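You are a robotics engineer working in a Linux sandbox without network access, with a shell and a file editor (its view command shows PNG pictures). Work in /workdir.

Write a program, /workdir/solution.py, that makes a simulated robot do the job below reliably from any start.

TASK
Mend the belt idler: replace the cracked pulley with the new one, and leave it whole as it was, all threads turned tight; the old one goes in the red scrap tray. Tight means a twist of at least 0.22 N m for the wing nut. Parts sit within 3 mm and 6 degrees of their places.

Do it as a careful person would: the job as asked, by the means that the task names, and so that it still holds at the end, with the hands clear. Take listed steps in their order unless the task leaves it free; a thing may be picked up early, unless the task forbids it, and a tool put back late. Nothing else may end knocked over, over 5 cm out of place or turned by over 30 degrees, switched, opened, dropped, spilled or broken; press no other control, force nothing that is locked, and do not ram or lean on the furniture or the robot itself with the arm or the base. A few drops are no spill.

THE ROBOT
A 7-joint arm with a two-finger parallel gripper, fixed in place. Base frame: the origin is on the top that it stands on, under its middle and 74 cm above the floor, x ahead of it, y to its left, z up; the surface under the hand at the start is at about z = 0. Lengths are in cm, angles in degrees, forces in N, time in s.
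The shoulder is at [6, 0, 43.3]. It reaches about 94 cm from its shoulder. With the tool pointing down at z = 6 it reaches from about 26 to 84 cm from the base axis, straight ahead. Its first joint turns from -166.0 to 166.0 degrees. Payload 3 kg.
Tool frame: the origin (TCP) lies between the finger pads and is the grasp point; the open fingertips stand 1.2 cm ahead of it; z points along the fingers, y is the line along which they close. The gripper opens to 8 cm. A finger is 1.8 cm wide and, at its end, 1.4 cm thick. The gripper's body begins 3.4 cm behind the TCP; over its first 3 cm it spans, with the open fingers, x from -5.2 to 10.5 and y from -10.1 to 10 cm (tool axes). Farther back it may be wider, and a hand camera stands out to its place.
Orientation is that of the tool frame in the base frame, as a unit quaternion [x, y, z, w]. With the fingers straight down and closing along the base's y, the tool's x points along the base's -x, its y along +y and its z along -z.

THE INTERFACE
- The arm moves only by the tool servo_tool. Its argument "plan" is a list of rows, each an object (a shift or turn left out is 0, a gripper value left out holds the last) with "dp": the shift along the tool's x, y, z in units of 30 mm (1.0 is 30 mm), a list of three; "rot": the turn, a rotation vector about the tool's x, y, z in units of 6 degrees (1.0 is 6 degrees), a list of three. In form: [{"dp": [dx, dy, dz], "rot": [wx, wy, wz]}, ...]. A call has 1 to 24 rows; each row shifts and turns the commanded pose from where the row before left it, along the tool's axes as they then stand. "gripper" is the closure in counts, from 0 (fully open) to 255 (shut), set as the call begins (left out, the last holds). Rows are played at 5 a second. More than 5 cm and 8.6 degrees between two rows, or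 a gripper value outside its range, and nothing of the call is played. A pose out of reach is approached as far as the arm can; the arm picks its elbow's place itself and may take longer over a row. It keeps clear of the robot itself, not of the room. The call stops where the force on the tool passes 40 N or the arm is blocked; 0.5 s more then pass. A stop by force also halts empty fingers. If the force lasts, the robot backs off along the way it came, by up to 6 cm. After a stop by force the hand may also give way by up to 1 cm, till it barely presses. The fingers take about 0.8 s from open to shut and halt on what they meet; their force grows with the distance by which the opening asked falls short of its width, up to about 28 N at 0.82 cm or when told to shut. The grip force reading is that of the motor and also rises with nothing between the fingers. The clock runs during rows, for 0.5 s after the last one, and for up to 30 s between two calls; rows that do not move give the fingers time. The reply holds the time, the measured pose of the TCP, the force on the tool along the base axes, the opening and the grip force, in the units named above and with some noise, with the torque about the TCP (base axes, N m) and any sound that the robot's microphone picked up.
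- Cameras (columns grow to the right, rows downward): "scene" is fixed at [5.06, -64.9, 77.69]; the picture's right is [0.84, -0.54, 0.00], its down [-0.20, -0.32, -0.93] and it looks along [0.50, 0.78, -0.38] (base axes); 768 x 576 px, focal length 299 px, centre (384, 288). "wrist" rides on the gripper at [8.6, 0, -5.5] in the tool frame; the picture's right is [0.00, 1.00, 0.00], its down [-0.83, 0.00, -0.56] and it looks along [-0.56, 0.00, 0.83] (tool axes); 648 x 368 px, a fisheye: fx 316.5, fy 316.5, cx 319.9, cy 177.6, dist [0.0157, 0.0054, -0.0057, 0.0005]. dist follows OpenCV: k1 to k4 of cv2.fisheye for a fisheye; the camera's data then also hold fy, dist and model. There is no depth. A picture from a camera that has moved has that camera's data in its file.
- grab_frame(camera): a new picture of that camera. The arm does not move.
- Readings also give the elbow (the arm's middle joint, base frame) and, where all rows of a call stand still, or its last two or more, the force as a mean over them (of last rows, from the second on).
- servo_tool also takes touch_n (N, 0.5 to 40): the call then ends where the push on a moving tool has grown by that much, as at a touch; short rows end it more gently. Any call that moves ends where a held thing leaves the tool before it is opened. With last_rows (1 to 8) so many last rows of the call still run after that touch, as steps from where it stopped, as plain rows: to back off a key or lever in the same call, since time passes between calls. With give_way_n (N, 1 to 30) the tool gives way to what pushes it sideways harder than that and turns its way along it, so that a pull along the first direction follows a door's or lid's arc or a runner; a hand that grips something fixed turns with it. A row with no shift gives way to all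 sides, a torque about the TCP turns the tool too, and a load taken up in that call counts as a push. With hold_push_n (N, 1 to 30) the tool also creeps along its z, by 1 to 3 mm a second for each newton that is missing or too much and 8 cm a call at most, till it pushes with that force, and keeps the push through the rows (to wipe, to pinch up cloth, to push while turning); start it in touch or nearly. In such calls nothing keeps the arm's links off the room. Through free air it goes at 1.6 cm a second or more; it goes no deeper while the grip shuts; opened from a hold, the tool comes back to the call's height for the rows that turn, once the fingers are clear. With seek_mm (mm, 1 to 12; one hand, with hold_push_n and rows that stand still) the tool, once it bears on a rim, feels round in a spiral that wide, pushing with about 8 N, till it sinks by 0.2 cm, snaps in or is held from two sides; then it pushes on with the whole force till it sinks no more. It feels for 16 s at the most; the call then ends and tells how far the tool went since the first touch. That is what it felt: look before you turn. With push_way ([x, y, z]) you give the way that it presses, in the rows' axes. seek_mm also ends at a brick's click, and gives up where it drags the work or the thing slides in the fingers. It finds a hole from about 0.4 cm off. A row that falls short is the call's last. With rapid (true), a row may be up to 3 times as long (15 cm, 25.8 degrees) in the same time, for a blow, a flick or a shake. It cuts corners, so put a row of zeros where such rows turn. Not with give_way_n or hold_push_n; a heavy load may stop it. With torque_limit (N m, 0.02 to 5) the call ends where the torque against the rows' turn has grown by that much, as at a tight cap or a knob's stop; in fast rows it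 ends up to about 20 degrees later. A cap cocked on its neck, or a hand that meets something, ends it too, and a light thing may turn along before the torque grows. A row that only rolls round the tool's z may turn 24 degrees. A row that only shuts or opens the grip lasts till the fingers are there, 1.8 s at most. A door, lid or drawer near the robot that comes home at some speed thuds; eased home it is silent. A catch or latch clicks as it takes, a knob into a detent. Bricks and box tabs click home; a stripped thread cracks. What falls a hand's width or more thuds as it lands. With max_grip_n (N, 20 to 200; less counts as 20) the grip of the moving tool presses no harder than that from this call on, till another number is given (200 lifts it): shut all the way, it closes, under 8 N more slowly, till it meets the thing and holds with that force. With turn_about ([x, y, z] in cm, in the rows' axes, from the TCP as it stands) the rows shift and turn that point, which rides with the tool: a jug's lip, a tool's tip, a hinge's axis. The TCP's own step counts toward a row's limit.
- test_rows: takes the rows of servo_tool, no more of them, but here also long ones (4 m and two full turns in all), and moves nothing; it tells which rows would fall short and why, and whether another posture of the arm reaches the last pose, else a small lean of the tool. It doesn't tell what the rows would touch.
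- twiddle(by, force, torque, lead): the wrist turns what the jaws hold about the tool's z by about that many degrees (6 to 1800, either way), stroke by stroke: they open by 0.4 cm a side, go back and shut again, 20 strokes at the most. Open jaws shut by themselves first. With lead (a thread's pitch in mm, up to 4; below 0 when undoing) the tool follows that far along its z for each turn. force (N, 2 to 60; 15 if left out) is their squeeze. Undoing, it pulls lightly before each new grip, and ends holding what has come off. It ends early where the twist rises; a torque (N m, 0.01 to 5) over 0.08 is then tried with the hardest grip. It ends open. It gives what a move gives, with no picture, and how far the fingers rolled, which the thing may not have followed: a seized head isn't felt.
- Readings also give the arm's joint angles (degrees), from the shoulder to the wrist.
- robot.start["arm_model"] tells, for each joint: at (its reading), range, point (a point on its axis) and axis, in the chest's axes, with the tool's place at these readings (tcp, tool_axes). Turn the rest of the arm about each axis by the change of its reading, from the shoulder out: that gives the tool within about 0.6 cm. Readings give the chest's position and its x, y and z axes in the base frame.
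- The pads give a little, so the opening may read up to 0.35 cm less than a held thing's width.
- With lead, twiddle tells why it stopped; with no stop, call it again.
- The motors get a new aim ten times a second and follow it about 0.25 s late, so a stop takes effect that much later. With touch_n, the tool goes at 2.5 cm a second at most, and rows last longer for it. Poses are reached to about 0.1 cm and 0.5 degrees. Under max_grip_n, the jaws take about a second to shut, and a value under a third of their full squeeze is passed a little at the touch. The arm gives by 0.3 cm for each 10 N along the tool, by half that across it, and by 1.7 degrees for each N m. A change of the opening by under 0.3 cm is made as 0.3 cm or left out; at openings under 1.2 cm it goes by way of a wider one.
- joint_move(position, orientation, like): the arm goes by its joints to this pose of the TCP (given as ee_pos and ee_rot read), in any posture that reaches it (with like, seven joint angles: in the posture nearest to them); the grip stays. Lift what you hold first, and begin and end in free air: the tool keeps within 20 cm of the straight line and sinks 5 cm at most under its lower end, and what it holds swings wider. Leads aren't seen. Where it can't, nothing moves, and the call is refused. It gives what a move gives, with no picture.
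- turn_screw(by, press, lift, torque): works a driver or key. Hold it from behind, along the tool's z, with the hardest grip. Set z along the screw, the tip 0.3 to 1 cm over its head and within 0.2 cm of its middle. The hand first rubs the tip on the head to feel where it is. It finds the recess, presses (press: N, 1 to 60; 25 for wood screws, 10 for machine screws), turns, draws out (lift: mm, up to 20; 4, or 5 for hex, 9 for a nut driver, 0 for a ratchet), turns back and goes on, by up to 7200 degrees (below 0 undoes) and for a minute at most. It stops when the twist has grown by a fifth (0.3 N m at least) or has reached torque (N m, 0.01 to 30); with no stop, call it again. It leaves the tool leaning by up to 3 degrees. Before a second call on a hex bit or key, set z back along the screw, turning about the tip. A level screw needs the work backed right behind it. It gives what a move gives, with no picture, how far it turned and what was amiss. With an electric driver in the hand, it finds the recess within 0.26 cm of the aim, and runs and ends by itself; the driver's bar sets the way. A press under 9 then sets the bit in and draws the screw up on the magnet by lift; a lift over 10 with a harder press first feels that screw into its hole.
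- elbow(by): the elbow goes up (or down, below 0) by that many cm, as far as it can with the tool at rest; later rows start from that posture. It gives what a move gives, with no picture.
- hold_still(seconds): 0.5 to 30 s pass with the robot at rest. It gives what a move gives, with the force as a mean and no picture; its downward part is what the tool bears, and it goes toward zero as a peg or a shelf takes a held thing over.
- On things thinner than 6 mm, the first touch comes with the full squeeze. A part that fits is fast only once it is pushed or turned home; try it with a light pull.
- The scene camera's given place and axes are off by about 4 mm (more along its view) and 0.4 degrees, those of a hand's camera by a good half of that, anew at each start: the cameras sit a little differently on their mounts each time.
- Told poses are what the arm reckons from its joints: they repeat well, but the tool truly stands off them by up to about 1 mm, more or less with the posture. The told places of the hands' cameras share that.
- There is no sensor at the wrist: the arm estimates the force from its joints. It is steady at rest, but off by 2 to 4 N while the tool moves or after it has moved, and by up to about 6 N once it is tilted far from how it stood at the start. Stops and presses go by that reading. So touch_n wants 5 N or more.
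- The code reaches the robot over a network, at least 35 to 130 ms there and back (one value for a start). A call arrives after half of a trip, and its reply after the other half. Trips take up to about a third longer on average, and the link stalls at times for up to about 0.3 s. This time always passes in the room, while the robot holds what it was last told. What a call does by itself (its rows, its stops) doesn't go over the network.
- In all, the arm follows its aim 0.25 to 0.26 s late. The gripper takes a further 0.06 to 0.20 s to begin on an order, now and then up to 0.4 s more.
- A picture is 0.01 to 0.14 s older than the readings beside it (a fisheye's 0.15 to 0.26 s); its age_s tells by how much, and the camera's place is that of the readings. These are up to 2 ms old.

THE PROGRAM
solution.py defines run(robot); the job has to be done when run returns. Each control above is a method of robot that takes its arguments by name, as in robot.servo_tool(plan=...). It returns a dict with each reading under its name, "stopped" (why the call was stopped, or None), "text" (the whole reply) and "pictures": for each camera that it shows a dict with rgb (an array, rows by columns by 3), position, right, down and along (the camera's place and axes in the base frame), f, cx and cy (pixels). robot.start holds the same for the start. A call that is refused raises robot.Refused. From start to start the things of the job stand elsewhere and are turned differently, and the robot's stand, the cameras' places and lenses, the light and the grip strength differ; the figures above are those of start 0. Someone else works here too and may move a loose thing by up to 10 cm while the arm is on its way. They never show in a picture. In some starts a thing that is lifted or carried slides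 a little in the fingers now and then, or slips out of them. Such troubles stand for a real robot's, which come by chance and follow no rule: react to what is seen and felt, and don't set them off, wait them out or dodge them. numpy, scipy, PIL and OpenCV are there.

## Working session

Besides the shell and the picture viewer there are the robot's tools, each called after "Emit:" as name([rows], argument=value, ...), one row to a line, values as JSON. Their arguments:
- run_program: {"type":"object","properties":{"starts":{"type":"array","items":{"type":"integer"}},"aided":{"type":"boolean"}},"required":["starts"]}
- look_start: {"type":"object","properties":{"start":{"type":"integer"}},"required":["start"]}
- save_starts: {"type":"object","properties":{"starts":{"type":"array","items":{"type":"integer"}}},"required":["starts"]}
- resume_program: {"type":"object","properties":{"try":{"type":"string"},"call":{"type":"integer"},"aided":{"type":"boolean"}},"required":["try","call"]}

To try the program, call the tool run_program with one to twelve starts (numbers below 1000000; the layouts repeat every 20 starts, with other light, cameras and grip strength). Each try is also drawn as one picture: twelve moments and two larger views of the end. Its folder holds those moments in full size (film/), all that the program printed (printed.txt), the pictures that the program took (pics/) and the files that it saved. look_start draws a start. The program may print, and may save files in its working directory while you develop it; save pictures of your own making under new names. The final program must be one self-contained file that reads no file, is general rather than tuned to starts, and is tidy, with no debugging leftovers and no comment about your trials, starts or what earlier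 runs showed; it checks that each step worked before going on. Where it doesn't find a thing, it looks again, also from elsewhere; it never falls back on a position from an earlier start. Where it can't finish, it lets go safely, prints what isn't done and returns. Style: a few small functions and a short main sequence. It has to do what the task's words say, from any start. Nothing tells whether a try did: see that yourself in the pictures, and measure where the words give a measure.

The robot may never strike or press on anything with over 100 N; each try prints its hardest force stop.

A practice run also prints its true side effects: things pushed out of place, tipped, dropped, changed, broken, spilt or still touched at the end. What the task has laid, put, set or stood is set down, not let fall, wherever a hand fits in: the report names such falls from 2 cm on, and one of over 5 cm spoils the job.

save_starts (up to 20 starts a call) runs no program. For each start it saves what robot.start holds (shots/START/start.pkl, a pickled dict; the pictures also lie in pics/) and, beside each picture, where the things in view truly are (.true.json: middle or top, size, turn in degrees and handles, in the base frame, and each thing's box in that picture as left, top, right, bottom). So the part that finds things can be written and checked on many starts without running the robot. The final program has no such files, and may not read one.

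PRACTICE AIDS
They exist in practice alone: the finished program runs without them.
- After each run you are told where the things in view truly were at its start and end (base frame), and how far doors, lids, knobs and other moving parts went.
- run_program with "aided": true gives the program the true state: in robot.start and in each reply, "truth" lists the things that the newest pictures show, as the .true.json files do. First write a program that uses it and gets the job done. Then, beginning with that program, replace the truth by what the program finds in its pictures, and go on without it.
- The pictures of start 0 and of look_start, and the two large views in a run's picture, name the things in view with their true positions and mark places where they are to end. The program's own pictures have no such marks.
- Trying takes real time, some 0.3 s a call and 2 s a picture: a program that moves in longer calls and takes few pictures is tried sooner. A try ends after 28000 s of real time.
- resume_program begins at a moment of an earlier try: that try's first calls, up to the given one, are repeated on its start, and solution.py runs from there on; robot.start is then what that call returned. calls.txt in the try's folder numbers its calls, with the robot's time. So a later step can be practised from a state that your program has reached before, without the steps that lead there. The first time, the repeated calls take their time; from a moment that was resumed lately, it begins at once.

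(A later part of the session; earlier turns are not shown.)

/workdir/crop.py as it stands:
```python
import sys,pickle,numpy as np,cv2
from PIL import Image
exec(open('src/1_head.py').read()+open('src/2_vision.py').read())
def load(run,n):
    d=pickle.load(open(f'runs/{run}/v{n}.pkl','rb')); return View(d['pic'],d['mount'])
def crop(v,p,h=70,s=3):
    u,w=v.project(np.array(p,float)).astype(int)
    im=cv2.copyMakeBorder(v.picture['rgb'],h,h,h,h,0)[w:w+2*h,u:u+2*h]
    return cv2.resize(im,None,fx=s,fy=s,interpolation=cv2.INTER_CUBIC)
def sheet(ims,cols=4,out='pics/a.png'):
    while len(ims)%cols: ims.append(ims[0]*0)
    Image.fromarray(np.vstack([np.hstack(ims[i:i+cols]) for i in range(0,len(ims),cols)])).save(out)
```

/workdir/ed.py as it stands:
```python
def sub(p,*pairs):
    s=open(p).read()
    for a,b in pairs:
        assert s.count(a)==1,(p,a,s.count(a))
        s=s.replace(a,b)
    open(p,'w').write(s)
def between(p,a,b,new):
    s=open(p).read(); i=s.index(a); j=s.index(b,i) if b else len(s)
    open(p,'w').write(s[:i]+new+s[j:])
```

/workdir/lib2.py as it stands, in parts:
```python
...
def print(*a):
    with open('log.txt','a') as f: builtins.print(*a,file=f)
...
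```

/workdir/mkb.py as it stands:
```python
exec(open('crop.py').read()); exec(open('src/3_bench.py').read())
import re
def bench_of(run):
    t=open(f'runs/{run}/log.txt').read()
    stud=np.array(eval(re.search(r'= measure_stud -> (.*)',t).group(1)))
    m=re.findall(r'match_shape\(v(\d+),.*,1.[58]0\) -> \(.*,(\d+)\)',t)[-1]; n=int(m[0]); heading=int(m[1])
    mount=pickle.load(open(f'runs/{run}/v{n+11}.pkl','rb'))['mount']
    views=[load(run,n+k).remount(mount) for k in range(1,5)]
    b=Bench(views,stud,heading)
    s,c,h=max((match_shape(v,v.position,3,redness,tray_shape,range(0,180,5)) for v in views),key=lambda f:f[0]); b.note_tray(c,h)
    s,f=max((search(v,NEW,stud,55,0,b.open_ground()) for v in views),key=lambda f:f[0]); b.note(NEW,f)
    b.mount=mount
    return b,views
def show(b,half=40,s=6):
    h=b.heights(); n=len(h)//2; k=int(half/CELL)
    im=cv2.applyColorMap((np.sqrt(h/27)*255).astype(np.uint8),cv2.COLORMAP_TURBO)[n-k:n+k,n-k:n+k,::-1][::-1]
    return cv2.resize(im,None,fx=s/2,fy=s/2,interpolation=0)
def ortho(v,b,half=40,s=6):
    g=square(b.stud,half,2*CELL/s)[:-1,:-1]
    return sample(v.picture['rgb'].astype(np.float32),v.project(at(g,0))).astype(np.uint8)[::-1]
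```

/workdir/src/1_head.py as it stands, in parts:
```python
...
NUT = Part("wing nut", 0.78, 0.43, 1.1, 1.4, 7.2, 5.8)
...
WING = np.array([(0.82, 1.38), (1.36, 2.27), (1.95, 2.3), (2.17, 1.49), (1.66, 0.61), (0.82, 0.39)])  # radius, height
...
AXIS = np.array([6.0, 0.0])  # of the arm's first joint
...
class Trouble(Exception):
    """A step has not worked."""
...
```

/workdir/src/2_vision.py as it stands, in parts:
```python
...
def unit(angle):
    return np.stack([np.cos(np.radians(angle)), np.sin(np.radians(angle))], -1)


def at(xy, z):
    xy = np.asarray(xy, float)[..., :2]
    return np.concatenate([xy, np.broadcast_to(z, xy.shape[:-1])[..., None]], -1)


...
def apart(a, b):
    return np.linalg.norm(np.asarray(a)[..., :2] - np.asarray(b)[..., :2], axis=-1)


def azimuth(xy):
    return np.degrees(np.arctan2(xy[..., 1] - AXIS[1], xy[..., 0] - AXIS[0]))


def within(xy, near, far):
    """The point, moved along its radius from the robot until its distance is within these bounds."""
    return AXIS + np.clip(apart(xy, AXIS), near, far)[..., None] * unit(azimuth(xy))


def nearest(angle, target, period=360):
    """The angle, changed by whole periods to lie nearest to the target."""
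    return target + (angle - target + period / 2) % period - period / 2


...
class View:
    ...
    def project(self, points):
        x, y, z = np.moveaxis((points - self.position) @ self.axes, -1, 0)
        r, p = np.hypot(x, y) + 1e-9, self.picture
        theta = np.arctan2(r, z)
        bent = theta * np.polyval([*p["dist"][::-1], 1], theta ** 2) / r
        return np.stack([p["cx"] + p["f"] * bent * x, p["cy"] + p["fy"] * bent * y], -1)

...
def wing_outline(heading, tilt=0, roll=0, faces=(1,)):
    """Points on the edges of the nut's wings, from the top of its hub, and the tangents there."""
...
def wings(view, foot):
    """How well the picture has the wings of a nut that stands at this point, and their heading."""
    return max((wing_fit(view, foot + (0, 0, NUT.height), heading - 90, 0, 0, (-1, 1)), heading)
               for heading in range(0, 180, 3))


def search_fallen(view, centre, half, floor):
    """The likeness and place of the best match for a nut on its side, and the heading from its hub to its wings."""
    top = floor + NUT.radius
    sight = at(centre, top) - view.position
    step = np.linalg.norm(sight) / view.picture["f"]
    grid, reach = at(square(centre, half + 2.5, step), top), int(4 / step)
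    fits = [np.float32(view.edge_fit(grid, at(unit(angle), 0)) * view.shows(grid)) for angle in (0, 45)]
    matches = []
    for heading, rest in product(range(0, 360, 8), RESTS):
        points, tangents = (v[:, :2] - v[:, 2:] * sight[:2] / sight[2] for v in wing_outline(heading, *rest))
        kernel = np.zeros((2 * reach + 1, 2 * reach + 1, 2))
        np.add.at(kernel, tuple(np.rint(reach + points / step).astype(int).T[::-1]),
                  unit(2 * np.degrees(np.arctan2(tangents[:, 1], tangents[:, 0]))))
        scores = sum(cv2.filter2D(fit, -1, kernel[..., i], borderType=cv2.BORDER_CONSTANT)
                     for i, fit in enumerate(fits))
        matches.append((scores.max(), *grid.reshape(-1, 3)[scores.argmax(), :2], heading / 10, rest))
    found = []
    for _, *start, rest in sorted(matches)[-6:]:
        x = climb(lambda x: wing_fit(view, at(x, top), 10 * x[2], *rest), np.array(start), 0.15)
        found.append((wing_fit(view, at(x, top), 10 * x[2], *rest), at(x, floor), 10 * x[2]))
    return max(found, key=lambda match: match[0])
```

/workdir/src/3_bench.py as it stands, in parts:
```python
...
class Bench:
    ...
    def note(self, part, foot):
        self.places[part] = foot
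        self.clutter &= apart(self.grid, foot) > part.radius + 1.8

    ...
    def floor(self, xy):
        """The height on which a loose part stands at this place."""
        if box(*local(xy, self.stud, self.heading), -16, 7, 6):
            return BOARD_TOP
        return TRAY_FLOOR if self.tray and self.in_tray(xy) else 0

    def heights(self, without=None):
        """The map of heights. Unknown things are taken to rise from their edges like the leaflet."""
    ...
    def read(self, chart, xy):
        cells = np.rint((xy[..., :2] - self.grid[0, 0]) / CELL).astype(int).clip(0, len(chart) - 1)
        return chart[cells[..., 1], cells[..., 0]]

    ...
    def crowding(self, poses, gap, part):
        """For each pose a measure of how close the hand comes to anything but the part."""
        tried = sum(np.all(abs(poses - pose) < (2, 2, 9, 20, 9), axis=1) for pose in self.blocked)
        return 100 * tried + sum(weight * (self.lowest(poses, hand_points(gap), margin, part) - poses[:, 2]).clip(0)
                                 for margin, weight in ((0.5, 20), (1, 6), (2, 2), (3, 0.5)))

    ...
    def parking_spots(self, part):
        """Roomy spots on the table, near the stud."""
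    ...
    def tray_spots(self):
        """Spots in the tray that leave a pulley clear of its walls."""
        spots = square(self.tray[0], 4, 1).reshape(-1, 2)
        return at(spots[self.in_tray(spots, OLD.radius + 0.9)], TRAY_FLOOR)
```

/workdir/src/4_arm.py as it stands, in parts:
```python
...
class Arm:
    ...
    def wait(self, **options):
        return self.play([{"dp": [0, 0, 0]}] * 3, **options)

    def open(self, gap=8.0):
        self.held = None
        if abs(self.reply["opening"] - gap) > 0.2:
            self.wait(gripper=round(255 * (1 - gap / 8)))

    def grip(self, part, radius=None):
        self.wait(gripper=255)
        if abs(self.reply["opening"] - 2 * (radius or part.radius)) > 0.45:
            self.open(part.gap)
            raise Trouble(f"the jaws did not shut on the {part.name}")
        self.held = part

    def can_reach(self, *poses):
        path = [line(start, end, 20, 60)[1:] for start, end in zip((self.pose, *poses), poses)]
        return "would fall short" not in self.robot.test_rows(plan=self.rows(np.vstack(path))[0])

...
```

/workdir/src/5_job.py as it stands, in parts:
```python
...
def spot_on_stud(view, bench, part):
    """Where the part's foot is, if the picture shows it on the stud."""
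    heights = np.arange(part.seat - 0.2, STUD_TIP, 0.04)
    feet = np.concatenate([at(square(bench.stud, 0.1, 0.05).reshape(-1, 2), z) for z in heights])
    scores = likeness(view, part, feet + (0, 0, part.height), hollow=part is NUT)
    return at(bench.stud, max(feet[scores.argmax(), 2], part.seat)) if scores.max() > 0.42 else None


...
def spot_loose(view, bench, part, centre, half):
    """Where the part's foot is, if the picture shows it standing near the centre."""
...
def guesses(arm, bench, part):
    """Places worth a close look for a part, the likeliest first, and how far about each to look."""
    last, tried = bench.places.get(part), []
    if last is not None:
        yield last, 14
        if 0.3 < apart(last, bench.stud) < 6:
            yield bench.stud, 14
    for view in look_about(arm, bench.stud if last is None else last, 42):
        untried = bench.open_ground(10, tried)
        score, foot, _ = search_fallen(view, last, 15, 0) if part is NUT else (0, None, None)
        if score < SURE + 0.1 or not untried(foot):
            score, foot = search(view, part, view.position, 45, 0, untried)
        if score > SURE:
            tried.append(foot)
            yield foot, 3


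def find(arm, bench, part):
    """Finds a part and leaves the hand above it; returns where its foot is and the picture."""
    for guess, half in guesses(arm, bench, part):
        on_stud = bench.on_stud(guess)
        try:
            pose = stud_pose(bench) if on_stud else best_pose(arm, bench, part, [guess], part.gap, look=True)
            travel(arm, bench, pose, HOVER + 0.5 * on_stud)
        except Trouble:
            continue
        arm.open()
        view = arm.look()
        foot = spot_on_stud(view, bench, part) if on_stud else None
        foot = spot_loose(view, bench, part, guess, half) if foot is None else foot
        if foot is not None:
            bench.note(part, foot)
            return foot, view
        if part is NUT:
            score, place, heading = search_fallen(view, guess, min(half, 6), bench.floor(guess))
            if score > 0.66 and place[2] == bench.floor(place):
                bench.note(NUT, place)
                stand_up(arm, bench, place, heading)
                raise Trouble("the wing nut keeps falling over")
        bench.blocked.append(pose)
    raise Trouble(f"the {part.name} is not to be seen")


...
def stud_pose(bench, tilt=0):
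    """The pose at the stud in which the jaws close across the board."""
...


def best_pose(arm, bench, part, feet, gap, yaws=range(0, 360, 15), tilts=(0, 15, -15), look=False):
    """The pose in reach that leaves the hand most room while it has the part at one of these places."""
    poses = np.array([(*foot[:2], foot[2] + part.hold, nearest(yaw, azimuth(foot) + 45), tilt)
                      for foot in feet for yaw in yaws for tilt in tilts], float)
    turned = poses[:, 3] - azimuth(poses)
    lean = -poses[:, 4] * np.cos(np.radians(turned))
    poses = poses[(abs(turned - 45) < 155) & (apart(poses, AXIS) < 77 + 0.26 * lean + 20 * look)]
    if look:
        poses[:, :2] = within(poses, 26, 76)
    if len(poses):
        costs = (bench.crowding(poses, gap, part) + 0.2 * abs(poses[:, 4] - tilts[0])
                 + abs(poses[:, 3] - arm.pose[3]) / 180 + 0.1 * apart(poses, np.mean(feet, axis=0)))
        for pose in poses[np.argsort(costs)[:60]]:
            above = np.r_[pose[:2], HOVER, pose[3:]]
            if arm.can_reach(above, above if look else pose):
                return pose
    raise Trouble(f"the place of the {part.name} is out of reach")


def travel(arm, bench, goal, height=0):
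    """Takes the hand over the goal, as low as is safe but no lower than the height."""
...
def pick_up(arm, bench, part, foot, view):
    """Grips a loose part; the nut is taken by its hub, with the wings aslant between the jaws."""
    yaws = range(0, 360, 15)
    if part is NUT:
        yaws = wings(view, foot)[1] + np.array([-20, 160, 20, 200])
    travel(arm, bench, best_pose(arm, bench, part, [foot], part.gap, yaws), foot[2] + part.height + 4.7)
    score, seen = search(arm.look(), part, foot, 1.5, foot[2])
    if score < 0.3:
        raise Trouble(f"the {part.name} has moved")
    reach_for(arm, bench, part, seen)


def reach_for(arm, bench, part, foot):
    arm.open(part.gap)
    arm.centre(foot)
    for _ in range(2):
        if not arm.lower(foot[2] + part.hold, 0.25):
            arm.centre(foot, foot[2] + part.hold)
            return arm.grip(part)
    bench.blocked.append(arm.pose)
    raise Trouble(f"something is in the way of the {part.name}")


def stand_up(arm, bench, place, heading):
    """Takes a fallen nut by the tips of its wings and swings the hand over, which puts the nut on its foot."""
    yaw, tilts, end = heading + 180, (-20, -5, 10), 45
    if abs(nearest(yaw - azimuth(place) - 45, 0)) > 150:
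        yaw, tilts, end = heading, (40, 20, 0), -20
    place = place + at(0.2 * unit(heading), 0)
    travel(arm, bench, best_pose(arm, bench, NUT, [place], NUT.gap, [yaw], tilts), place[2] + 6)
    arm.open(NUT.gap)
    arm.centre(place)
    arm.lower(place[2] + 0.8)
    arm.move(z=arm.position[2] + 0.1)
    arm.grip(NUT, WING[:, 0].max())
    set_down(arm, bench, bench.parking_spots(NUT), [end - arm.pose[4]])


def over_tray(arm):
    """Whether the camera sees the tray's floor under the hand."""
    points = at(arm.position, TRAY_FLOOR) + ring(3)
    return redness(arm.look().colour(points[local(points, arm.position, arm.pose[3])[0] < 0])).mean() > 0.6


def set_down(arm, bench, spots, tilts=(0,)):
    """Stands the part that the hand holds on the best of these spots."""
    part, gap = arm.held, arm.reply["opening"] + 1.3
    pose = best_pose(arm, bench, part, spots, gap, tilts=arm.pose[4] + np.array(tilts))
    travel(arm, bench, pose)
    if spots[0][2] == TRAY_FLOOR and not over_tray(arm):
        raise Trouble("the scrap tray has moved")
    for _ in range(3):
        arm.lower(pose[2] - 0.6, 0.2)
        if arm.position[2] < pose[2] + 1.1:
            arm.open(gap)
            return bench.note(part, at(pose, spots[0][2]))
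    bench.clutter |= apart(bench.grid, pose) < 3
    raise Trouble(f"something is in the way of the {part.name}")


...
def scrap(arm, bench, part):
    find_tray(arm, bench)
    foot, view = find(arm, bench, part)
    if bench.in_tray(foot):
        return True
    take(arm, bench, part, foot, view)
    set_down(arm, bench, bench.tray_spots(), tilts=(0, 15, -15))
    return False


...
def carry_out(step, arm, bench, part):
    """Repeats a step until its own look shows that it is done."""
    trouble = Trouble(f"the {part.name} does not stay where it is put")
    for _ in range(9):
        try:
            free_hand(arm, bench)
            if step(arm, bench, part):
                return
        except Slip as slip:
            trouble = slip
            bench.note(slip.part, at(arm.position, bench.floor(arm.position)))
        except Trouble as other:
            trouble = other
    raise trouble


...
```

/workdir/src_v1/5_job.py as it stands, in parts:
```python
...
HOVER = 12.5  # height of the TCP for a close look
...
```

```bash
cd /workdir && cat > t27.py <<'E'
exec(open('mkb.py').read())
L=pickle.load(open('lying.pkl','rb')); ims=[]
for rr,nn in (('52',15),('69',14),('52',88),('52',37)):
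    r,n,p,*_=[x for x in L if x[0][-2:]==rr and x[1]==nn][0]; v=load(r,n); b,_=bench_of(r)
    o=max((search_fallen(v,p+at(7*unit(a),0),2,0) for a in (0,90,180,270)),key=lambda m:m[0]*(apart(m[1],p)>2))
    top=at(o[1],.78); im=crop(v,top,70,3).copy(); u=v.project(top).astype(int)
    for q in ((v.project(top+wing_outline(o[2],117,0)[0])-u+70.5)*3).astype(int): cv2.circle(im,tuple(q.tolist()),2,(255,0,0),-1)
    ims.append(im); print(o,b.floor(o[1]),b.read(b.heights(),o[1]))
sheet(ims)
E
python3 t27.py
```

```text
(np.float64(0.7515632967678024), array([53.46100146, 15.62512306,  0.        ]), np.float64(90.30177121703662)) 1.8 1.8
(np.float64(0.6596766679210188), array([26.92087279, 33.99225985,  0.        ]), np.float64(312.4402449520179)) 1.8 9.5
(np.float64(0.6624757367325378), array([56.4085345 , 15.99954483,  0.        ]), np.float64(88.5823359699123)) 1.8 9.5
(np.float64(0.6574974856145408), array([55.5859395 , 15.83279568,  0.        ]), np.float64(90.72644492476982)) 1.8 9.5
```

View /workdir/pics/a.png

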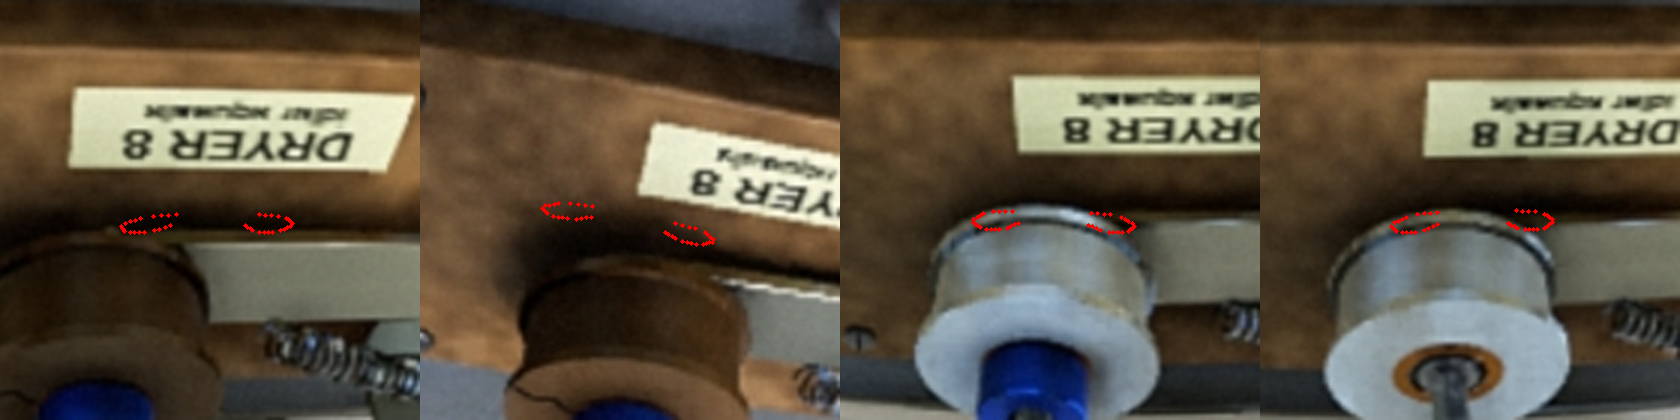

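```bash
cd /workdir && cat > t28.py <<'E'
exec(open('crop.py').read())
import re,glob,sys
out=[]
for d in sorted(glob.glob('runs/02[0-2]*'))[int(sys.argv[1])::2]:
    t=open(d+'/log.txt').read(); r=d[5:]
    for m in re.finditer(r'search\(v(\d+),wing nut,(\[.*?\]),14,0\) -> \((.*?),(\[.*\])\)',t):
        n=int(m[1]); s=float(m[3]); p=np.array(eval(m[4])); v=load(r,n)
        if s>.6: out.append((round(search_fallen(v,p,2,0)[0],2),r,n,s,round(float(apart(p,eval(m[2]))),1)))
out.sort(reverse=True); print(len(out),*out[:8],sep='\n')
E
python3 t28.py 0 & python3 t28.py 1; wait
```

```text
26
(np.float64(0.58), '021_start33', 27, 0.78, 0.0)
(np.float64(0.52), '020_start24', 31, 0.78, 0.0)
(np.float64(0.51), '021_start33', 14, 0.82, 0.1)
(np.float64(0.46), '020_start30', 14, 0.79, 0.1)
(np.float64(0.45), '022_start44', 14, 0.76, 0.1)
(np.float64(0.45), '020_start24', 14, 0.73, 0.1)
(np.float64(0.44), '022_start44', 28, 0.8, 0.0)
(np.float64(0.44), '021_start41', 14, 0.85, 0.0)
30
(np.float64(0.54), '020_start42', 14, 0.93, 0.1)
(np.float64(0.52), '020_start25', 29, 0.85, 0.1)
(np.float64(0.51), '022_start49', 28, 0.91, 0.1)
(np.float64(0.5), '021_start40', 14, 0.83, 5.8)
(np.float64(0.5), '021_start38', 29, 0.78, 0.0)
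(np.float64(0.5), '020_start42', 87, 0.94, 0.1)
(np.float64(0.49), '020_start25', 14, 0.96, 0.1)
(np.float64(0.48), '021_start32', 14, 0.76, 0.1)
```

```bash
cd /workdir && python3 - <<'E'
from ed import *
sub('src/2_vision.py',
('''    """The likeness and place of the best match for a nut on its side, and the heading from its hub to its wings."""''',
'''    """The best match for a nut on its side: likeness, place, heading from its hub to its wings, and tilt."""'''),
('at(x, floor), 10 * x[2]))','at(x, floor), 10 * x[2], rest[0]))'))
sub('src/4_arm.py',
('''    def grip(self, part, radius=None):
        self.wait(gripper=255)
        if abs(self.reply["opening"] - 2 * (radius or part.radius)) > 0.45:''','''    def grip(self, part, widest=0):
        self.wait(gripper=255)
        if not 2 * part.radius - 0.45 < self.reply["opening"] < max(2 * part.radius, widest) + 0.45:'''))
J='src/5_job.py'
sub(J,
('score, foot, _ = search_fallen(view, last, 15, 0) if part is NUT else (0, None, None)','score, foot, *_ = search_fallen(view, last, 13, 0) if part is NUT else (0, None)'),
('''        foot = spot_on_stud(view, bench, part) if on_stud else None
        foot = spot_loose(view, bench, part, guess, half) if foot is None else foot
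        if foot is not None:
            bench.note(part, foot)
            return foot, view
        if part is NUT:
            score, place, heading = search_fallen(view, guess, min(half, 6), bench.floor(guess))
            if score > 0.66 and place[2] == bench.floor(place):
                bench.note(NUT, place)
                stand_up(arm, bench, place, heading)
                raise Trouble("the wing nut keeps falling over")
''','''        foot = spot_on_stud(view, bench, part) if on_stud else None
        if foot is None:
            foot = spot_loose(view, bench, part, guess, half)
            if part is NUT and stand_up(arm, bench, view, *((guess, 0.61) if foot is None else (foot, 0.68))):
                raise Trouble("the wing nut keeps falling over")
        if foot is not None:
            bench.note(part, foot)
            return foot, view
'''),
('''def best_pose(arm, bench, part, feet, gap, yaws=range(0, 360, 15), tilts=(0, 15, -15), look=False):
    """The pose in reach that leaves the hand most room while it has the part at one of these places."""
    poses = np.array([(*foot[:2], foot[2] + part.hold, nearest(yaw, azimuth(foot) + 45), tilt)
                      for foot in feet for yaw in yaws for tilt in tilts], float)
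    turned = poses[:, 3] - azimuth(poses)
    lean = -poses[:, 4] * np.cos(np.radians(turned))
    poses = poses[(abs(turned - 45) < 155) & (apart(poses, AXIS) < 77 + 0.26 * lean + 20 * look)]
    if look:
        poses[:, :2] = within(poses, 26, 76)
    if len(poses):
        costs = (bench.crowding(poses, gap, part) + 0.2 * abs(poses[:, 4] - tilts[0])
                 + abs(poses[:, 3] - arm.pose[3]) / 180 + 0.1 * apart(poses, np.mean(feet, axis=0)))
        for pose in poses[np.argsort(costs)[:60]]:
            above = np.r_[pose[:2], HOVER, pose[3:]]
            if arm.can_reach(above, above if look else pose):
                return pose
    raise Trouble(f"the place of the {part.name} is out of reach")
''','''def attitudes(yaws=range(0, 360, 15), tilt=0, leeway=(0, 15, -15)):
    """Yaws and tilts to choose from, each with its cost."""
    return [(yaw, tilt + more, 0.2 * abs(more)) for yaw in yaws for more in leeway]


def best_pose(arm, bench, part, feet, gap, choices, look=False):
    """The pose in reach that leaves the hand most room while it has the part at one of these places."""
    table = np.array([(*foot[:2], foot[2] + part.hold, nearest(yaw, azimuth(foot) + 45), tilt, cost)
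                      for foot in feet for yaw, tilt, cost in choices], float)
    poses, costs = table[:, :5], table[:, 5]
    if look:
        poses[:, :2] = within(poses, 26, 76)
    costs += bench.crowding(poses, gap, part) + abs(poses[:, 3] - arm.pose[3]) / 180
    order = np.argsort(costs + 0.1 * apart(poses, np.mean(feet, axis=0)))
    turned = poses[:, 3] - azimuth(poses)
    lean = -poses[:, 4] * np.cos(np.radians(turned))
    likely = (abs(turned - 45) < 155) & (apart(poses, AXIS) < 77 + 0.26 * lean)
    for pose in poses[order[likely[order]][:60]]:
        above = np.r_[pose[:2], HOVER, pose[3:]]
        if arm.can_reach(above, above if look else pose):
            return pose
    raise Trouble(f"the place of the {part.name} is out of reach")
'''),
('''            pose = stud_pose(bench) if on_stud else best_pose(arm, bench, part, [guess], part.gap, look=True)
''','''            pose = stud_pose(bench) if on_stud else best_pose(arm, bench, part, [guess], part.gap, attitudes(), True)
'''),
('''    yaws = range(0, 360, 15)
    if part is NUT:
        yaws = wings(view, foot)[1] + np.array([-20, 160, 20, 200])
    travel(arm, bench, best_pose(arm, bench, part, [foot], part.gap, yaws), foot[2] + part.height + 4.7)''',
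'''    choices = attitudes(wings(view, foot)[1] + np.array([-20, 160, 20, 200])) if part is NUT else attitudes()
    travel(arm, bench, best_pose(arm, bench, part, [foot], part.gap, choices), foot[2] + part.height + 4.7)'''),
('def reach_for(arm, bench, part, foot):','def reach_for(arm, bench, part, foot, widest=0):'),
('return arm.grip(part)','return arm.grip(part, widest)'),
('''def set_down(arm, bench, spots, tilts=(0,)):''','''def set_down(arm, bench, spots, choices=None):'''),
('''pose = best_pose(arm, bench, part, spots, gap, tilts=arm.pose[4] + np.array(tilts))''',
'''pose = best_pose(arm, bench, part, spots, gap, choices or attitudes(tilt=arm.pose[4], leeway=[0]))'''),
('bench.tray_spots(), tilts=(0, 15, -15))','bench.tray_spots(), attitudes(tilt=arm.pose[4]))'),
('    for _ in range(9):\n        try:\n            free_hand','    for _ in range(12):\n        try:\n            free_hand'))
between(J,'def stand_up','def over_tray','''def stand_up(arm, bench, view, near, sure):
    """Sees to a nut that lies on its side near this place; tells whether there was one.

    The hand takes it by the tips of its wings and swings over, which puts it on its foot.
    One that lies hemmed in or on its wings is first laid on its hub in the open.
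    """
    score, place, heading, tilt = search_fallen(view, near, 2, bench.floor(near))
    if score < sure or abs(place[2] - bench.read(bench.heights(NUT), place)) > 0.5:
        return False
    bench.note(NUT, place)
    place = place + at(0.2 * unit(heading), 0.15)
    pose = best_pose(arm, bench, NUT, [place], NUT.gap, [(heading + 180, -20, -25), *attitudes()])
    travel(arm, bench, pose, place[2] + 6)
    reach_for(arm, bench, NUT, place, 2 * WING[:, 0].max())
    swing = 0 if pose[4] != -20 else 65 if tilt == 90 else tilt - 90
    set_down(arm, bench, bench.parking_spots(NUT), attitudes(pose[3] + np.arange(60, 301, 15), pose[4] + swing, [0]))
    return True


''')
E
bash mk.sh dev resume.py
```

```text
1088 solution.py
```

Emit:
resume_program(try="023_start79", call=121, aided=true)

```text
start 79: the program ran to its end; ended at 258 s after 49 calls; force stops 0; side effects: none; picture: runs/030_start79/film.png
truly, at the start (base frame, cm): new pulley middle [27.1, 66.1, 1.3], turned 53.0 degrees; spacer collar middle [26.0, 43.5, 6.6], turned -90.0 degrees; wing nut middle [26.0, 43.5, 8.4], turned -90.0 degrees; cracked pulley middle [26.0, 43.5, 4.7], turned -90.0 degrees; red scrap tray top [26.8, 23.4, 0.4], turned -78.0 degrees; leaflet middle [57.0, 35.5, 13.3], turned -101.0 degrees; scrap tray middle [26.8, 23.4, 1.8], turned -78.0 degrees
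truly, at the end (base frame, cm): new pulley middle [27.1, 66.1, 1.3], turned 53.0 degrees; spacer collar middle [26.0, 43.5, 6.6], turned -90.0 degrees; wing nut middle [13.3, 45.5, 0.8], turned 95.0 degrees; cracked pulley middle [26.0, 43.5, 4.7], turned -90.0 degrees; red scrap tray top [26.8, 23.4, 0.4], turned -78.0 degrees; scrap tray middle [26.8, 23.4, 1.8], turned -78.0 degrees; ribbon reel middle [-6.0, 63.0, 0.9], turned -99.0 degrees
```

Emit:
resume_program(try="023_start46", call=138, aided=true)

```text
start 46: the program ran to its end; ended at 493 s after 200 calls; force stops 0; side effects: none; picture: runs/031_start46/film.png
truly, at the start (base frame, cm): new pulley middle [37.0, 21.7, 1.3], turned 167.0 degrees; spacer collar middle [35.7, 44.2, 6.6], turned 45.0 degrees; wing nut middle [35.7, 44.2, 8.4], turned 45.0 degrees; cracked pulley middle [35.7, 44.2, 4.7], turned 45.0 degrees; red scrap tray top [56.0, 50.7, 0.4], turned 29.0 degrees; ribbon reel middle [44.5, 7.8, 0.9], turned 36.0 degrees
truly, at the end (base frame, cm): new pulley middle [37.0, 21.7, 1.3], turned 167.0 degrees; spacer collar middle [35.7, 44.1, 6.6], turned 32.0 degrees; wing nut middle [42.7, 35.5, 0.9], turned -107.0 degrees; cracked pulley middle [35.7, 44.1, 4.7], turned 69.0 degrees; red scrap tray top [56.0, 50.7, 0.4], turned 29.0 degrees; scrap tray middle [56.0, 50.7, 1.8], turned 29.0 degrees; ribbon reel middle [44.5, 7.8, 0.9], turned 36.0 degrees; leaflet middle [11.2, 49.1, 13.3], turned 53.0 degrees
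```

Emit:
resume_program(try="023_start69", call=127, aided=true)

```text
start 69: the program ran to its end; ended at 884 s after 552 calls; force stops 0; side effects: none; picture: runs/032_start69/film.png
truly, at the start (base frame, cm): new pulley middle [51.2, 62.1, 1.3], turned -63.0 degrees; spacer collar middle [27.9, 33.6, 6.6], turned -135.0 degrees; wing nut middle [27.9, 33.6, 8.4], turned -135.0 degrees; cracked pulley middle [27.9, 33.6, 4.7], turned -135.0 degrees; red scrap tray top [7.0, 27.9, 0.4], turned -109.0 degrees; leaflet middle [49.0, 12.1, 13.3], turned -132.0 degrees
truly, at the end (base frame, cm): new pulley middle [51.2, 62.1, 1.3], turned -63.0 degrees; spacer collar middle [27.9, 33.5, 6.6], turned -133.0 degrees; wing nut middle [21.4, 39.2, 1.2], turned 78.0 degrees; cracked pulley middle [27.9, 33.6, 4.7], turned -135.0 degrees; red scrap tray top [7.0, 27.9, 0.4], turned -109.0 degrees; scrap tray middle [7.0, 27.9, 1.8], turned -109.0 degrees; leaflet middle [49.0, 12.1, 13.3], turned -132.0 degrees
Stopped: something is in the way of the wing nut. Not done: take off the wing nut.
```

Emit:
resume_program(try="023_start52", call=129, aided=true)

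```text
start 52: the program ran to its end; ended at 507 s after 190 calls; force stops 0; side effects: none; picture: runs/033_start52/film.png
truly, at the start (base frame, cm): new pulley middle [49.1, -2.3, 1.3], turned -1.0 degrees; spacer collar middle [56.5, 16.0, 6.6], turned 0.0 degrees; wing nut middle [56.5, 16.0, 8.4], turned 0.0 degrees; cracked pulley middle [56.5, 16.0, 4.7], turned 0.0 degrees; red scrap tray top [84.6, 7.3, 0.4], turned -22.0 degrees; leaflet middle [48.5, 36.6, 13.3], turned -1.0 degrees; oil can middle [2.0, 57.0, 7.9], turned 12.0 degrees
truly, at the end (base frame, cm): new pulley middle [49.1, -2.3, 1.3], turned -1.0 degrees; spacer collar middle [56.5, 16.0, 6.6], turned 0.0 degrees; wing nut middle [58.6, 3.4, 1.2], turned -133.0 degrees; cracked pulley middle [56.5, 16.0, 4.7], turned 0.0 degrees; red scrap tray top [84.6, 7.3, 0.4], turned -22.0 degrees; scrap tray middle [84.6, 7.3, 1.8], turned -22.0 degrees; ribbon reel middle [37.0, -16.0, 0.9], turned -9.0 degrees; leaflet middle [48.5, 36.6, 13.3], turned -1.0 degrees
```

```bash
cd /workdir && for r in 030_start79 031_start46 033_start52; do echo == $r; grep -v "elbow\|joint {}\| = search(" runs/$r/log.txt | cut -c1-135 | head -48; done
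```

```text
== 030_start79
> find(wing nut) #0
 = best_pose(wing nut,([18.59, 43.49, 0.0]),5.80,((0,0,0.00),(0,15,3.00),(0,-15,3.00),(15,0,0.00),(15,15,3.00),(15,-15,3.00))) -> [18.5
 > stand_up(v1,[18.59, 43.49, 0.0],0.61) #7
  = search_fallen(v1,[18.59, 43.49, 0.0],2,0) -> (0.48,[19.59, 44.46, 0.0],7.22,117)
 = stand_up -> False
 = search_fallen(v2,[18.59, 43.49, 0.0],13,0) -> (0.81,[12.32, 43.99, 0.0],124.72,117)
 = best_pose(wing nut,([12.32, 43.99, 0.0]),5.80,((0,0,0.00),(0,15,3.00),(0,-15,3.00),(15,0,0.00),(15,15,3.00),(15,-15,3.00))) -> [12.3
 > stand_up(v3,[12.32, 43.99, 0.0],0.61) #21
  = search_fallen(v3,[12.32, 43.99, 0.0],2,0) -> (0.70,[12.18, 43.85, 0.0],123.40,117)
  = best_pose(wing nut,([12.07, 44.01, 0.15]),5.80,((303.40,-20,-25),(0,0,0.00),(0,15,3.00),(0,-15,3.00),(15,0,0.00),(15,15,3.00))) -> 
  . servo {'gripper': 255} t 235.4 [12.04, 44.03, 1.54] F [2.4, 0.2, 0.7] T 0.12 op 4.16 j3 0.3  []
  > set_down(arr,((195.00,0.00,0.00),(210.00,0.00,0.00),(225.00,0.00,0.00),(240.00,0.00,0.00),(255.00,0.00,0.00),(270.00,0.00,0.00))) #
   = best_pose(wing nut,arr,5.46,((195.00,0.00,0.00),(210.00,0.00,0.00),(225.00,0.00,0.00),(240.00,0.00,0.00),(255.00,0.00,0.00),(270.0
   . servo {'touch_n': 7} t 247.6 [13.43, 45.54, 1.53] F [-0.1, -0.1, 0.6] T 0.05 op 4.16 j3 -7.3  ['stopped in row 24: the force on th
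 = stand_up -> True
 !! find Trouble the wing nut keeps falling over
> find(wing nut) #41
 = best_pose(wing nut,([13.52, 45.51, 0.0]),5.80,((0,0,0.00),(0,15,3.00),(0,-15,3.00),(15,0,0.00),(15,15,3.00),(15,-15,3.00))) -> [13.5
 = wings(v4,[12.59, 45.47, 0.0]) -> (0.19,84)
 > stand_up(v4,[12.59, 45.47, 0.0],0.68) #48
  = search_fallen(v4,[12.59, 45.47, 0.0],2,0) -> (0.66,[13.28, 45.47, 0.0],6.95,117)
 = stand_up -> False
= find -> ([12.59, 45.47, 0.0],v4)
END 257.9 [-0.14 -0.03  0.25 -0.02  0.04  0.05]
== 031_start46
> find(wing nut) #0
 = best_pose(wing nut,([39.99, 40.77, 1.8]),5.80,((0,0,0.00),(0,15,3.00),(0,-15,3.00),(15,0,0.00),(15,15,3.00),(15,-15,3.00))) -> [39.9
 > stand_up(v1,[39.99, 40.77, 1.8],0.61) #6
  = search_fallen(v1,[39.99, 40.77, 1.8],2,1.80) -> (0.62,[36.97, 42.79, 1.8],150.58,117)
 = stand_up -> False
 = spot_on_stud(v2,wing nut) -> None
 > stand_up(v2,[35.7, 44.25],0.61) #11
  = search_fallen(v2,[35.7, 44.25],2,1.80) -> (0.63,[38.86, 45.88, 1.8],145.83,117)
  = best_pose(wing nut,([38.69, 45.99, 1.95]),5.80,((325.83,-20,-25),(0,0,0.00),(0,15,3.00),(0,-15,3.00),(15,0,0.00),(15,15,3.00))) -> 
  . servo {'gripper': 255} t 238.4 [38.78, 46.05, 3.36] F [2.6, 0.9, -2.0] T 0.08 op 0.0 j3 10.0  []
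  !! stand_up Trouble the jaws did not shut on the wing nut
 !! find Trouble the jaws did not shut on the wing nut
> find(wing nut) #21
 = best_pose(wing nut,([38.86, 45.88, 1.8]),5.80,((0,0,0.00),(0,15,3.00),(0,-15,3.00),(15,0,0.00),(15,15,3.00),(15,-15,3.00))) -> [38.8
 = wings(v3,[28.42, 36.89, 1.8]) -> (0.05,111)
 > stand_up(v3,[38.86, 45.88, 1.8],0.61) #28
  = search_fallen(v3,[38.86, 45.88, 1.8],2,1.80) -> (0.47,[37.23, 47.16, 1.8],239.02,90)
 = stand_up -> False
 = spot_on_stud(v4,wing nut) -> None
 > stand_up(v4,[35.7, 44.25],0.61) #33
  = search_fallen(v4,[35.7, 44.25],2,1.80) -> (0.63,[37.55, 47.19, 1.8],313.48,90)
  = best_pose(wing nut,([37.69, 47.04, 1.95]),5.80,((493.48,-20,-25),(0,0,0.00),(0,15,3.00),(0,-15,3.00),(15,0,0.00),(15,15,3.00))) -> 
  . servo {'gripper': 255} t 268.3 [37.7, 47.14, 3.41] F [-0.1, 2.8, -1.1] T -0.06 op 0.0 j3 -14.5  []
  !! stand_up Trouble the jaws did not shut on the wing nut
 !! find Trouble the jaws did not shut on the wing nut
> find(wing nut) #42
 = best_pose(wing nut,([37.55, 47.19, 1.8]),5.80,((0,0,0.00),(0,15,3.00),(0,-15,3.00),(15,0,0.00),(15,15,3.00),(15,-15,3.00))) -> [37.5
 = wings(v5,[28.15, 37.05, 1.8]) -> (0.03,84)
 > stand_up(v5,[37.55, 47.19, 1.8],0.61) #50
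  = search_fallen(v5,[37.55, 47.19, 1.8],2,1.80) -> (0.47,[35.03, 45.52, 1.8],300.81,117)
 = stand_up -> False
 = spot_on_stud(v6,wing nut) -> None
 > stand_up(v6,[35.7, 44.25],0.61) #56
  = search_fallen(v6,[35.7, 44.25],2,1.80) -> (0.62,[37.54, 47.29, 1.8],312.22,90)
  = best_pose(wing nut,([37.67, 47.14, 1.95]),5.80,((492.22,-20,-25),(0,0,0.00),(0,15,3.00),(0,-15,3.00),(15,0,0.00),(15,15,3.00))) -> 
  . servo {'gripper': 255} t 308.4 [37.7, 47.13, 3.35] F [-0.1, 0.9, -1.9] T -0.09 op 0.0 j3 -20.1  []
  !! stand_up Trouble the jaws did not shut on the wing nut
 !! find Trouble the jaws did not shut on the wing nut
> find(wing nut) #69
 = best_pose(wing nut,([37.54, 47.29, 1.8]),5.80,((0,0,0.00),(0,15,3.00),(0,-15,3.00),(15,0,0.00),(15,15,3.00),(15,-15,3.00))) -> [37.5
 > stand_up(v7,[37.54, 47.29, 1.8],0.61) #76
  = search_fallen(v7,[37.54, 47.29, 1.8],2,1.80) -> (0.53,[35.77, 46.34, 1.8],324.77,117)
 = stand_up -> False
 = spot_on_stud(v8,wing nut) -> None
 > stand_up(v8,[35.7, 44.25],0.61) #81
  = search_fallen(v8,[35.7, 44.25],2,1.80) -> (0.64,[37.51, 47.26, 1.8],311.16,90)
  = best_pose(wing nut,([37.64, 47.11, 1.95]),5.80,((491.16,-20,-25),(0,0,0.00),(0,15,3.00),(0,-15,3.00),(15,0,0.00),(15,15,3.00))) -> 
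  . servo {'gripper': 255} t 340.2 [37.67, 47.13, 3.34] F [-0.9, -1.0, -0.7] T -0.14 op 0.0 j3 -13.9  []
== 033_start52
> find(wing nut) #0
 = best_pose(wing nut,([58.23, 8.21, 0.0]),5.80,((0,0,0.00),(0,15,3.00),(0,-15,3.00),(15,0,0.00),(15,15,3.00),(15,-15,3.00))) -> [58.23
 > stand_up(v1,[58.23, 8.21, 0.0],0.61) #6
  = search_fallen(v1,[58.23, 8.21, 0.0],2,0) -> (0.82,[54.83, 7.12, 0.0],232.64,90)
  = best_pose(wing nut,([54.7, 6.96, 0.15]),5.80,((412.64,-20,-25),(0,0,0.00),(0,15,3.00),(0,-15,3.00),(15,0,0.00),(15,15,3.00))) -> [5
  . servo {'gripper': 255} t 227.8 [54.68, 6.94, 1.53] F [1.0, 1.3, -2.5] T 0.03 op 3.82 j3 -7.0  []
  > set_down(arr,((135.00,0.00,0.00),(150.00,0.00,0.00),(165.00,0.00,0.00),(180.00,0.00,0.00),(195.00,0.00,0.00),(210.00,0.00,0.00))) #
   = best_pose(wing nut,arr,5.12,((135.00,0.00,0.00),(150.00,0.00,0.00),(165.00,0.00,0.00),(180.00,0.00,0.00),(195.00,0.00,0.00),(210.0
   . servo {'touch_n': 7} t 239.1 [58.55, 3.34, 1.54] F [3.0, 2.2, 0.2] T -0.08 op 3.82 j3 -2.8  ['stopped in row 3: the force on the t
 = stand_up -> True
 !! find Trouble the wing nut keeps falling over
> find(wing nut) #25
 = best_pose(wing nut,([58.53, 3.38, 0.0]),5.80,((0,0,0.00),(0,15,3.00),(0,-15,3.00),(15,0,0.00),(15,15,3.00),(15,-15,3.00))) -> [58.53
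 = wings(v2,[48.5, -2.27, 0.0]) -> (0.03,108)
 > stand_up(v2,[58.53, 3.38, 0.0],0.61) #32
  = search_fallen(v2,[58.53, 3.38, 0.0],2,0) -> (0.54,[58.71, 3.47, 0.0],289.04,90)
 = stand_up -> False
 = search_fallen(v3,[58.53, 3.38, 0.0],13,0) -> (0.55,[56.85, 16.95, 0.0],45.42,117)
 = best_pose(wing nut,([48.83, -2.65, 0.0]),5.80,((0,0,0.00),(0,15,3.00),(0,-15,3.00),(15,0,0.00),(15,15,3.00),(15,-15,3.00))) -> [48.8
 > stand_up(v4,[48.83, -2.65, 0.0],0.61) #45
  = search_fallen(v4,[48.83, -2.65, 0.0],2,0) -> (0.51,[47.88, -2.24, 0.0],321.28,117)
 = stand_up -> False
 = search_fallen(v5,[58.53, 3.38, 0.0],13,0) -> (0.64,[56.95, 16.96, 0.0],43.73,117)
 = best_pose(wing nut,([56.95, 16.96, 0.0]),5.80,((0,0,0.00),(0,15,3.00),(0,-15,3.00),(15,0,0.00),(15,15,3.00),(15,-15,3.00))) -> [56.9
 > stand_up(v6,[56.95, 16.96, 0.0],0.61) #58
  = search_fallen(v6,[56.95, 16.96, 0.0],2,1.80) -> (0.59,[57.95, 18.48, 1.8],177.18,117)
 = stand_up -> False
 = search_fallen(v7,[58.53, 3.38, 0.0],13,0) -> (0.57,[56.78, 16.71, 0.0],50.01,90)
 = best_pose(wing nut,([48.65, 18.34, 0.0]),5.80,((0,0,0.00),(0,15,3.00),(0,-15,3.00),(15,0,0.00),(15,15,3.00),(15,-15,3.00))) -> [48.6
 > stand_up(v8,[48.65, 18.34, 0.0],0.61) #71
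  = search_fallen(v8,[48.65, 18.34, 0.0],2,1.80) -> (0.47,[48.91, 20.28, 1.8],199.20,90)
 = stand_up -> False
 = search_fallen(v9,[58.53, 3.38, 0.0],13,0) -> (0.64,[61.5, 10.3, 0.0],130.84,117)
 = best_pose(wing nut,([61.5, 10.3, 0.0]),5.80,((0,0,0.00),(0,15,3.00),(0,-15,3.00),(15,0,0.00),(15,15,3.00),(15,-15,3.00))) -> [61.5, 
 > stand_up(v10,[61.5, 10.3, 0.0],0.61) #84
  = search_fallen(v10,[61.5, 10.3, 0.0],2,1.80) -> (0.43,[61.19, 9.5, 1.8],121.88,117)
 = stand_up -> False
 = search_fallen(v11,[58.53, 3.38, 0.0],13,0) -> (0.57,[58.71, 3.49, 0.0],289.75,90)
 = best_pose(wing nut,([43.48, 14.04, 0.0]),5.80,((0,0,0.00),(0,15,3.00),(0,-15,3.00),(15,0,0.00),(15,15,3.00),(15,-15,3.00))) -> [43.4
 > stand_up(v12,[43.48, 14.04, 0.0],0.61) #97
  = search_fallen(v12,[43.48, 14.04, 0.0],2,1.80) -> (0.42,[44.67, 12.65, 1.8],104.38,117)
 = stand_up -> False
 = search_fallen(v13,[58.53, 3.38, 0.0],13,0) -> (0.61,[55.39, 12.16, 0.0],116.75,117)
 = best_pose(wing nut,([55.39, 12.16, 0.0]),5.80,((0,0,0.00),(0,15,3.00),(0,-15,3.00),(15,0,0.00),(15,15,3.00),(15,-15,3.00))) -> [55.3
 > stand_up(v14,[55.39, 12.16, 0.0],0.61) #110
  = search_fallen(v14,[55.39, 12.16, 0.0],2,1.80) -> (0.53,[54.89, 11.77, 1.8],270.52,117)
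 = stand_up -> False
 = search_fallen(v15,[58.53, 3.38, 0.0],13,0) -> (0.59,[57.67, 18.11, 0.0],286.90,117)
```

```bash
cd /workdir && grep -v "elbow\|joint {}\| = search(" runs/032_start69/log.txt | cut -c1-135 | head -50
```

```text
> find(wing nut) #0
 = best_pose(wing nut,([22.0, 40.42, 0.0]),5.80,((0,0,0.00),(0,15,3.00),(0,-15,3.00),(15,0,0.00),(15,15,3.00),(15,-15,3.00))) -> [22.0,
 > stand_up(v1,[22.0, 40.42, 0.0],0.61) #8
  = search_fallen(v1,[22.0, 40.42, 0.0],2,0) -> (0.77,[24.27, 42.12, 0.0],104.98,90)
  = best_pose(wing nut,([24.22, 42.31, 0.15]),5.80,((284.98,-20,-25),(0,0,0.00),(0,15,3.00),(0,-15,3.00),(15,0,0.00),(15,15,3.00))) -> 
  . servo {'gripper': 255} t 216.9 [24.2, 42.28, 1.56] F [1.3, -0.9, 2.7] T 0.03 op 3.38 j3 -21.2  []
  > set_down(arr,((30.00,-15.00,0.00),(45.00,-15.00,0.00),(60.00,-15.00,0.00),(75.00,-15.00,0.00),(90.00,-15.00,0.00),(105.00,-15.00,0.
   = best_pose(wing nut,arr,4.68,((30.00,-15.00,0.00),(45.00,-15.00,0.00),(60.00,-15.00,0.00),(75.00,-15.00,0.00),(90.00,-15.00,0.00),(
   . servo {} t 226.1 [20.91, 43.0, 7.89] F [-1.0, -0.3, 0.8] T 0.08 op 0.0 j3 51.8  ['stopped in row 7: the held thing left the tool; 
   !! set_down Slip the wing nut slipped out of the fingers
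  !! stand_up Slip the wing nut slipped out of the fingers
 !! find Slip the wing nut slipped out of the fingers
> find(wing nut) #25
 = best_pose(wing nut,([20.91, 43.0, 0.0]),5.80,((0,0,0.00),(0,15,3.00),(0,-15,3.00),(15,0,0.00),(15,15,3.00),(15,-15,3.00))) -> [20.91
 > stand_up(v2,[20.91, 43.0, 0.0],0.61) #33
  = search_fallen(v2,[20.91, 43.0, 0.0],2,0) -> (0.40,[18.08, 38.5, 0.0],106.41,90)
 = stand_up -> False
 = search_fallen(v3,[20.91, 43.0, 0.0],13,0) -> (0.88,[19.98, 37.86, 0.0],35.66,117)
 = best_pose(wing nut,([19.98, 37.86, 0.0]),5.80,((0,0,0.00),(0,15,3.00),(0,-15,3.00),(15,0,0.00),(15,15,3.00),(15,-15,3.00))) -> [19.9
 > stand_up(v4,[19.98, 37.86, 0.0],0.61) #46
  = search_fallen(v4,[19.98, 37.86, 0.0],2,0) -> (0.64,[19.85, 37.83, 0.0],37.28,117)
  = best_pose(wing nut,([20.01, 37.95, 0.15]),5.80,((217.28,-20,-25),(0,0,0.00),(0,15,3.00),(0,-15,3.00),(15,0,0.00),(15,15,3.00))) -> 
  . servo {'gripper': 255} t 282.8 [20.03, 37.94, 1.58] F [-0.8, 1.6, -0.4] T 0.02 op 1.35 j3 0.3  []
  > set_down(arr,((30.00,0.00,0.00),(45.00,0.00,0.00),(60.00,0.00,0.00),(75.00,0.00,0.00),(90.00,0.00,0.00),(105.00,0.00,0.00))) #60
   = best_pose(wing nut,arr,2.65,((30.00,0.00,0.00),(45.00,0.00,0.00),(60.00,0.00,0.00),(75.00,0.00,0.00),(90.00,0.00,0.00),(105.00,0.0
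   . servo {'touch_n': 7} t 301.1 [22.08, 44.7, 1.57] F [-0.3, -1.7, 2.1] T 0.07 op 1.35 j3 31.7  ['stopped in row 3: the force on the 
 = stand_up -> True
 !! find Trouble the wing nut keeps falling over
> find(wing nut) #68
 = best_pose(wing nut,([21.94, 44.62, 0.0]),5.80,((0,0,0.00),(0,15,3.00),(0,-15,3.00),(15,0,0.00),(15,15,3.00),(15,-15,3.00))) -> [21.9
 > stand_up(v5,[21.94, 44.62, 0.0],0.61) #76
  = search_fallen(v5,[21.94, 44.62, 0.0],2,0) -> (0.94,[21.97, 45.09, 0.0],350.06,90)
  = best_pose(wing nut,([22.17, 45.05, 0.15]),5.80,((530.06,-20,-25),(0,0,0.00),(0,15,3.00),(0,-15,3.00),(15,0,0.00),(15,15,3.00))) -> 
  . servo {'gripper': 255} t 334.4 [22.18, 45.06, 1.57] F [0.1, 1.5, 0.5] T 0.03 op 1.32 j3 7.2  []
  > set_down(arr,((330.00,0.00,0.00),(345.00,0.00,0.00),(360.00,0.00,0.00),(375.00,0.00,0.00),(390.00,0.00,0.00),(405.00,0.00,0.00))) #
   = best_pose(wing nut,arr,2.62,((330.00,0.00,0.00),(345.00,0.00,0.00),(360.00,0.00,0.00),(375.00,0.00,0.00),(390.00,0.00,0.00),(405.0
   . servo {'touch_n': 7} t 347.0 [22.39, 45.1, 1.56] F [1.3, 1.2, 0.6] T 0.11 op 1.3 j3 0.2  ['stopped in row 3: the force on the tool
 = stand_up -> True
 !! find Trouble the wing nut keeps falling over
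> find(wing nut) #100
 = best_pose(wing nut,([22.44, 45.12, 0.0]),5.80,((0,0,0.00),(0,15,3.00),(0,-15,3.00),(15,0,0.00),(15,15,3.00),(15,-15,3.00))) -> [22.4
 > stand_up(v6,[22.44, 45.12, 0.0],0.61) #107
  = search_fallen(v6,[22.44, 45.12, 0.0],2,0) -> (0.92,[22.46, 44.69, 0.0],254.57,90)
  = best_pose(wing nut,([22.41, 44.5, 0.15]),5.80,((434.57,-20,-25),(0,0,0.00),(0,15,3.00),(0,-15,3.00),(15,0,0.00),(15,15,3.00))) -> [
  . servo {'gripper': 255} t 375.4 [22.4, 44.48, 1.57] F [1.7, 0.7, 1.2] T -0.02 op 1.4 j3 -0.2  []
  > set_down(arr,((225.00,0.00,0.00),(240.00,0.00,0.00),(255.00,0.00,0.00),(270.00,0.00,0.00),(285.00,0.00,0.00),(300.00,0.00,0.00))) #
   = best_pose(wing nut,arr,2.70,((225.00,0.00,0.00),(240.00,0.00,0.00),(255.00,0.00,0.00),(270.00,0.00,0.00),(285.00,0.00,0.00),(300.0
   . servo {'touch_n': 7} t 387.0 [21.96, 44.68, 1.56] F [-0.5, -0.6, 1.9] T -0.01 op 1.38 j3 7.4  ['stopped in row 24: the force on th
 = stand_up -> True
 !! find Trouble the wing nut keeps falling over
```

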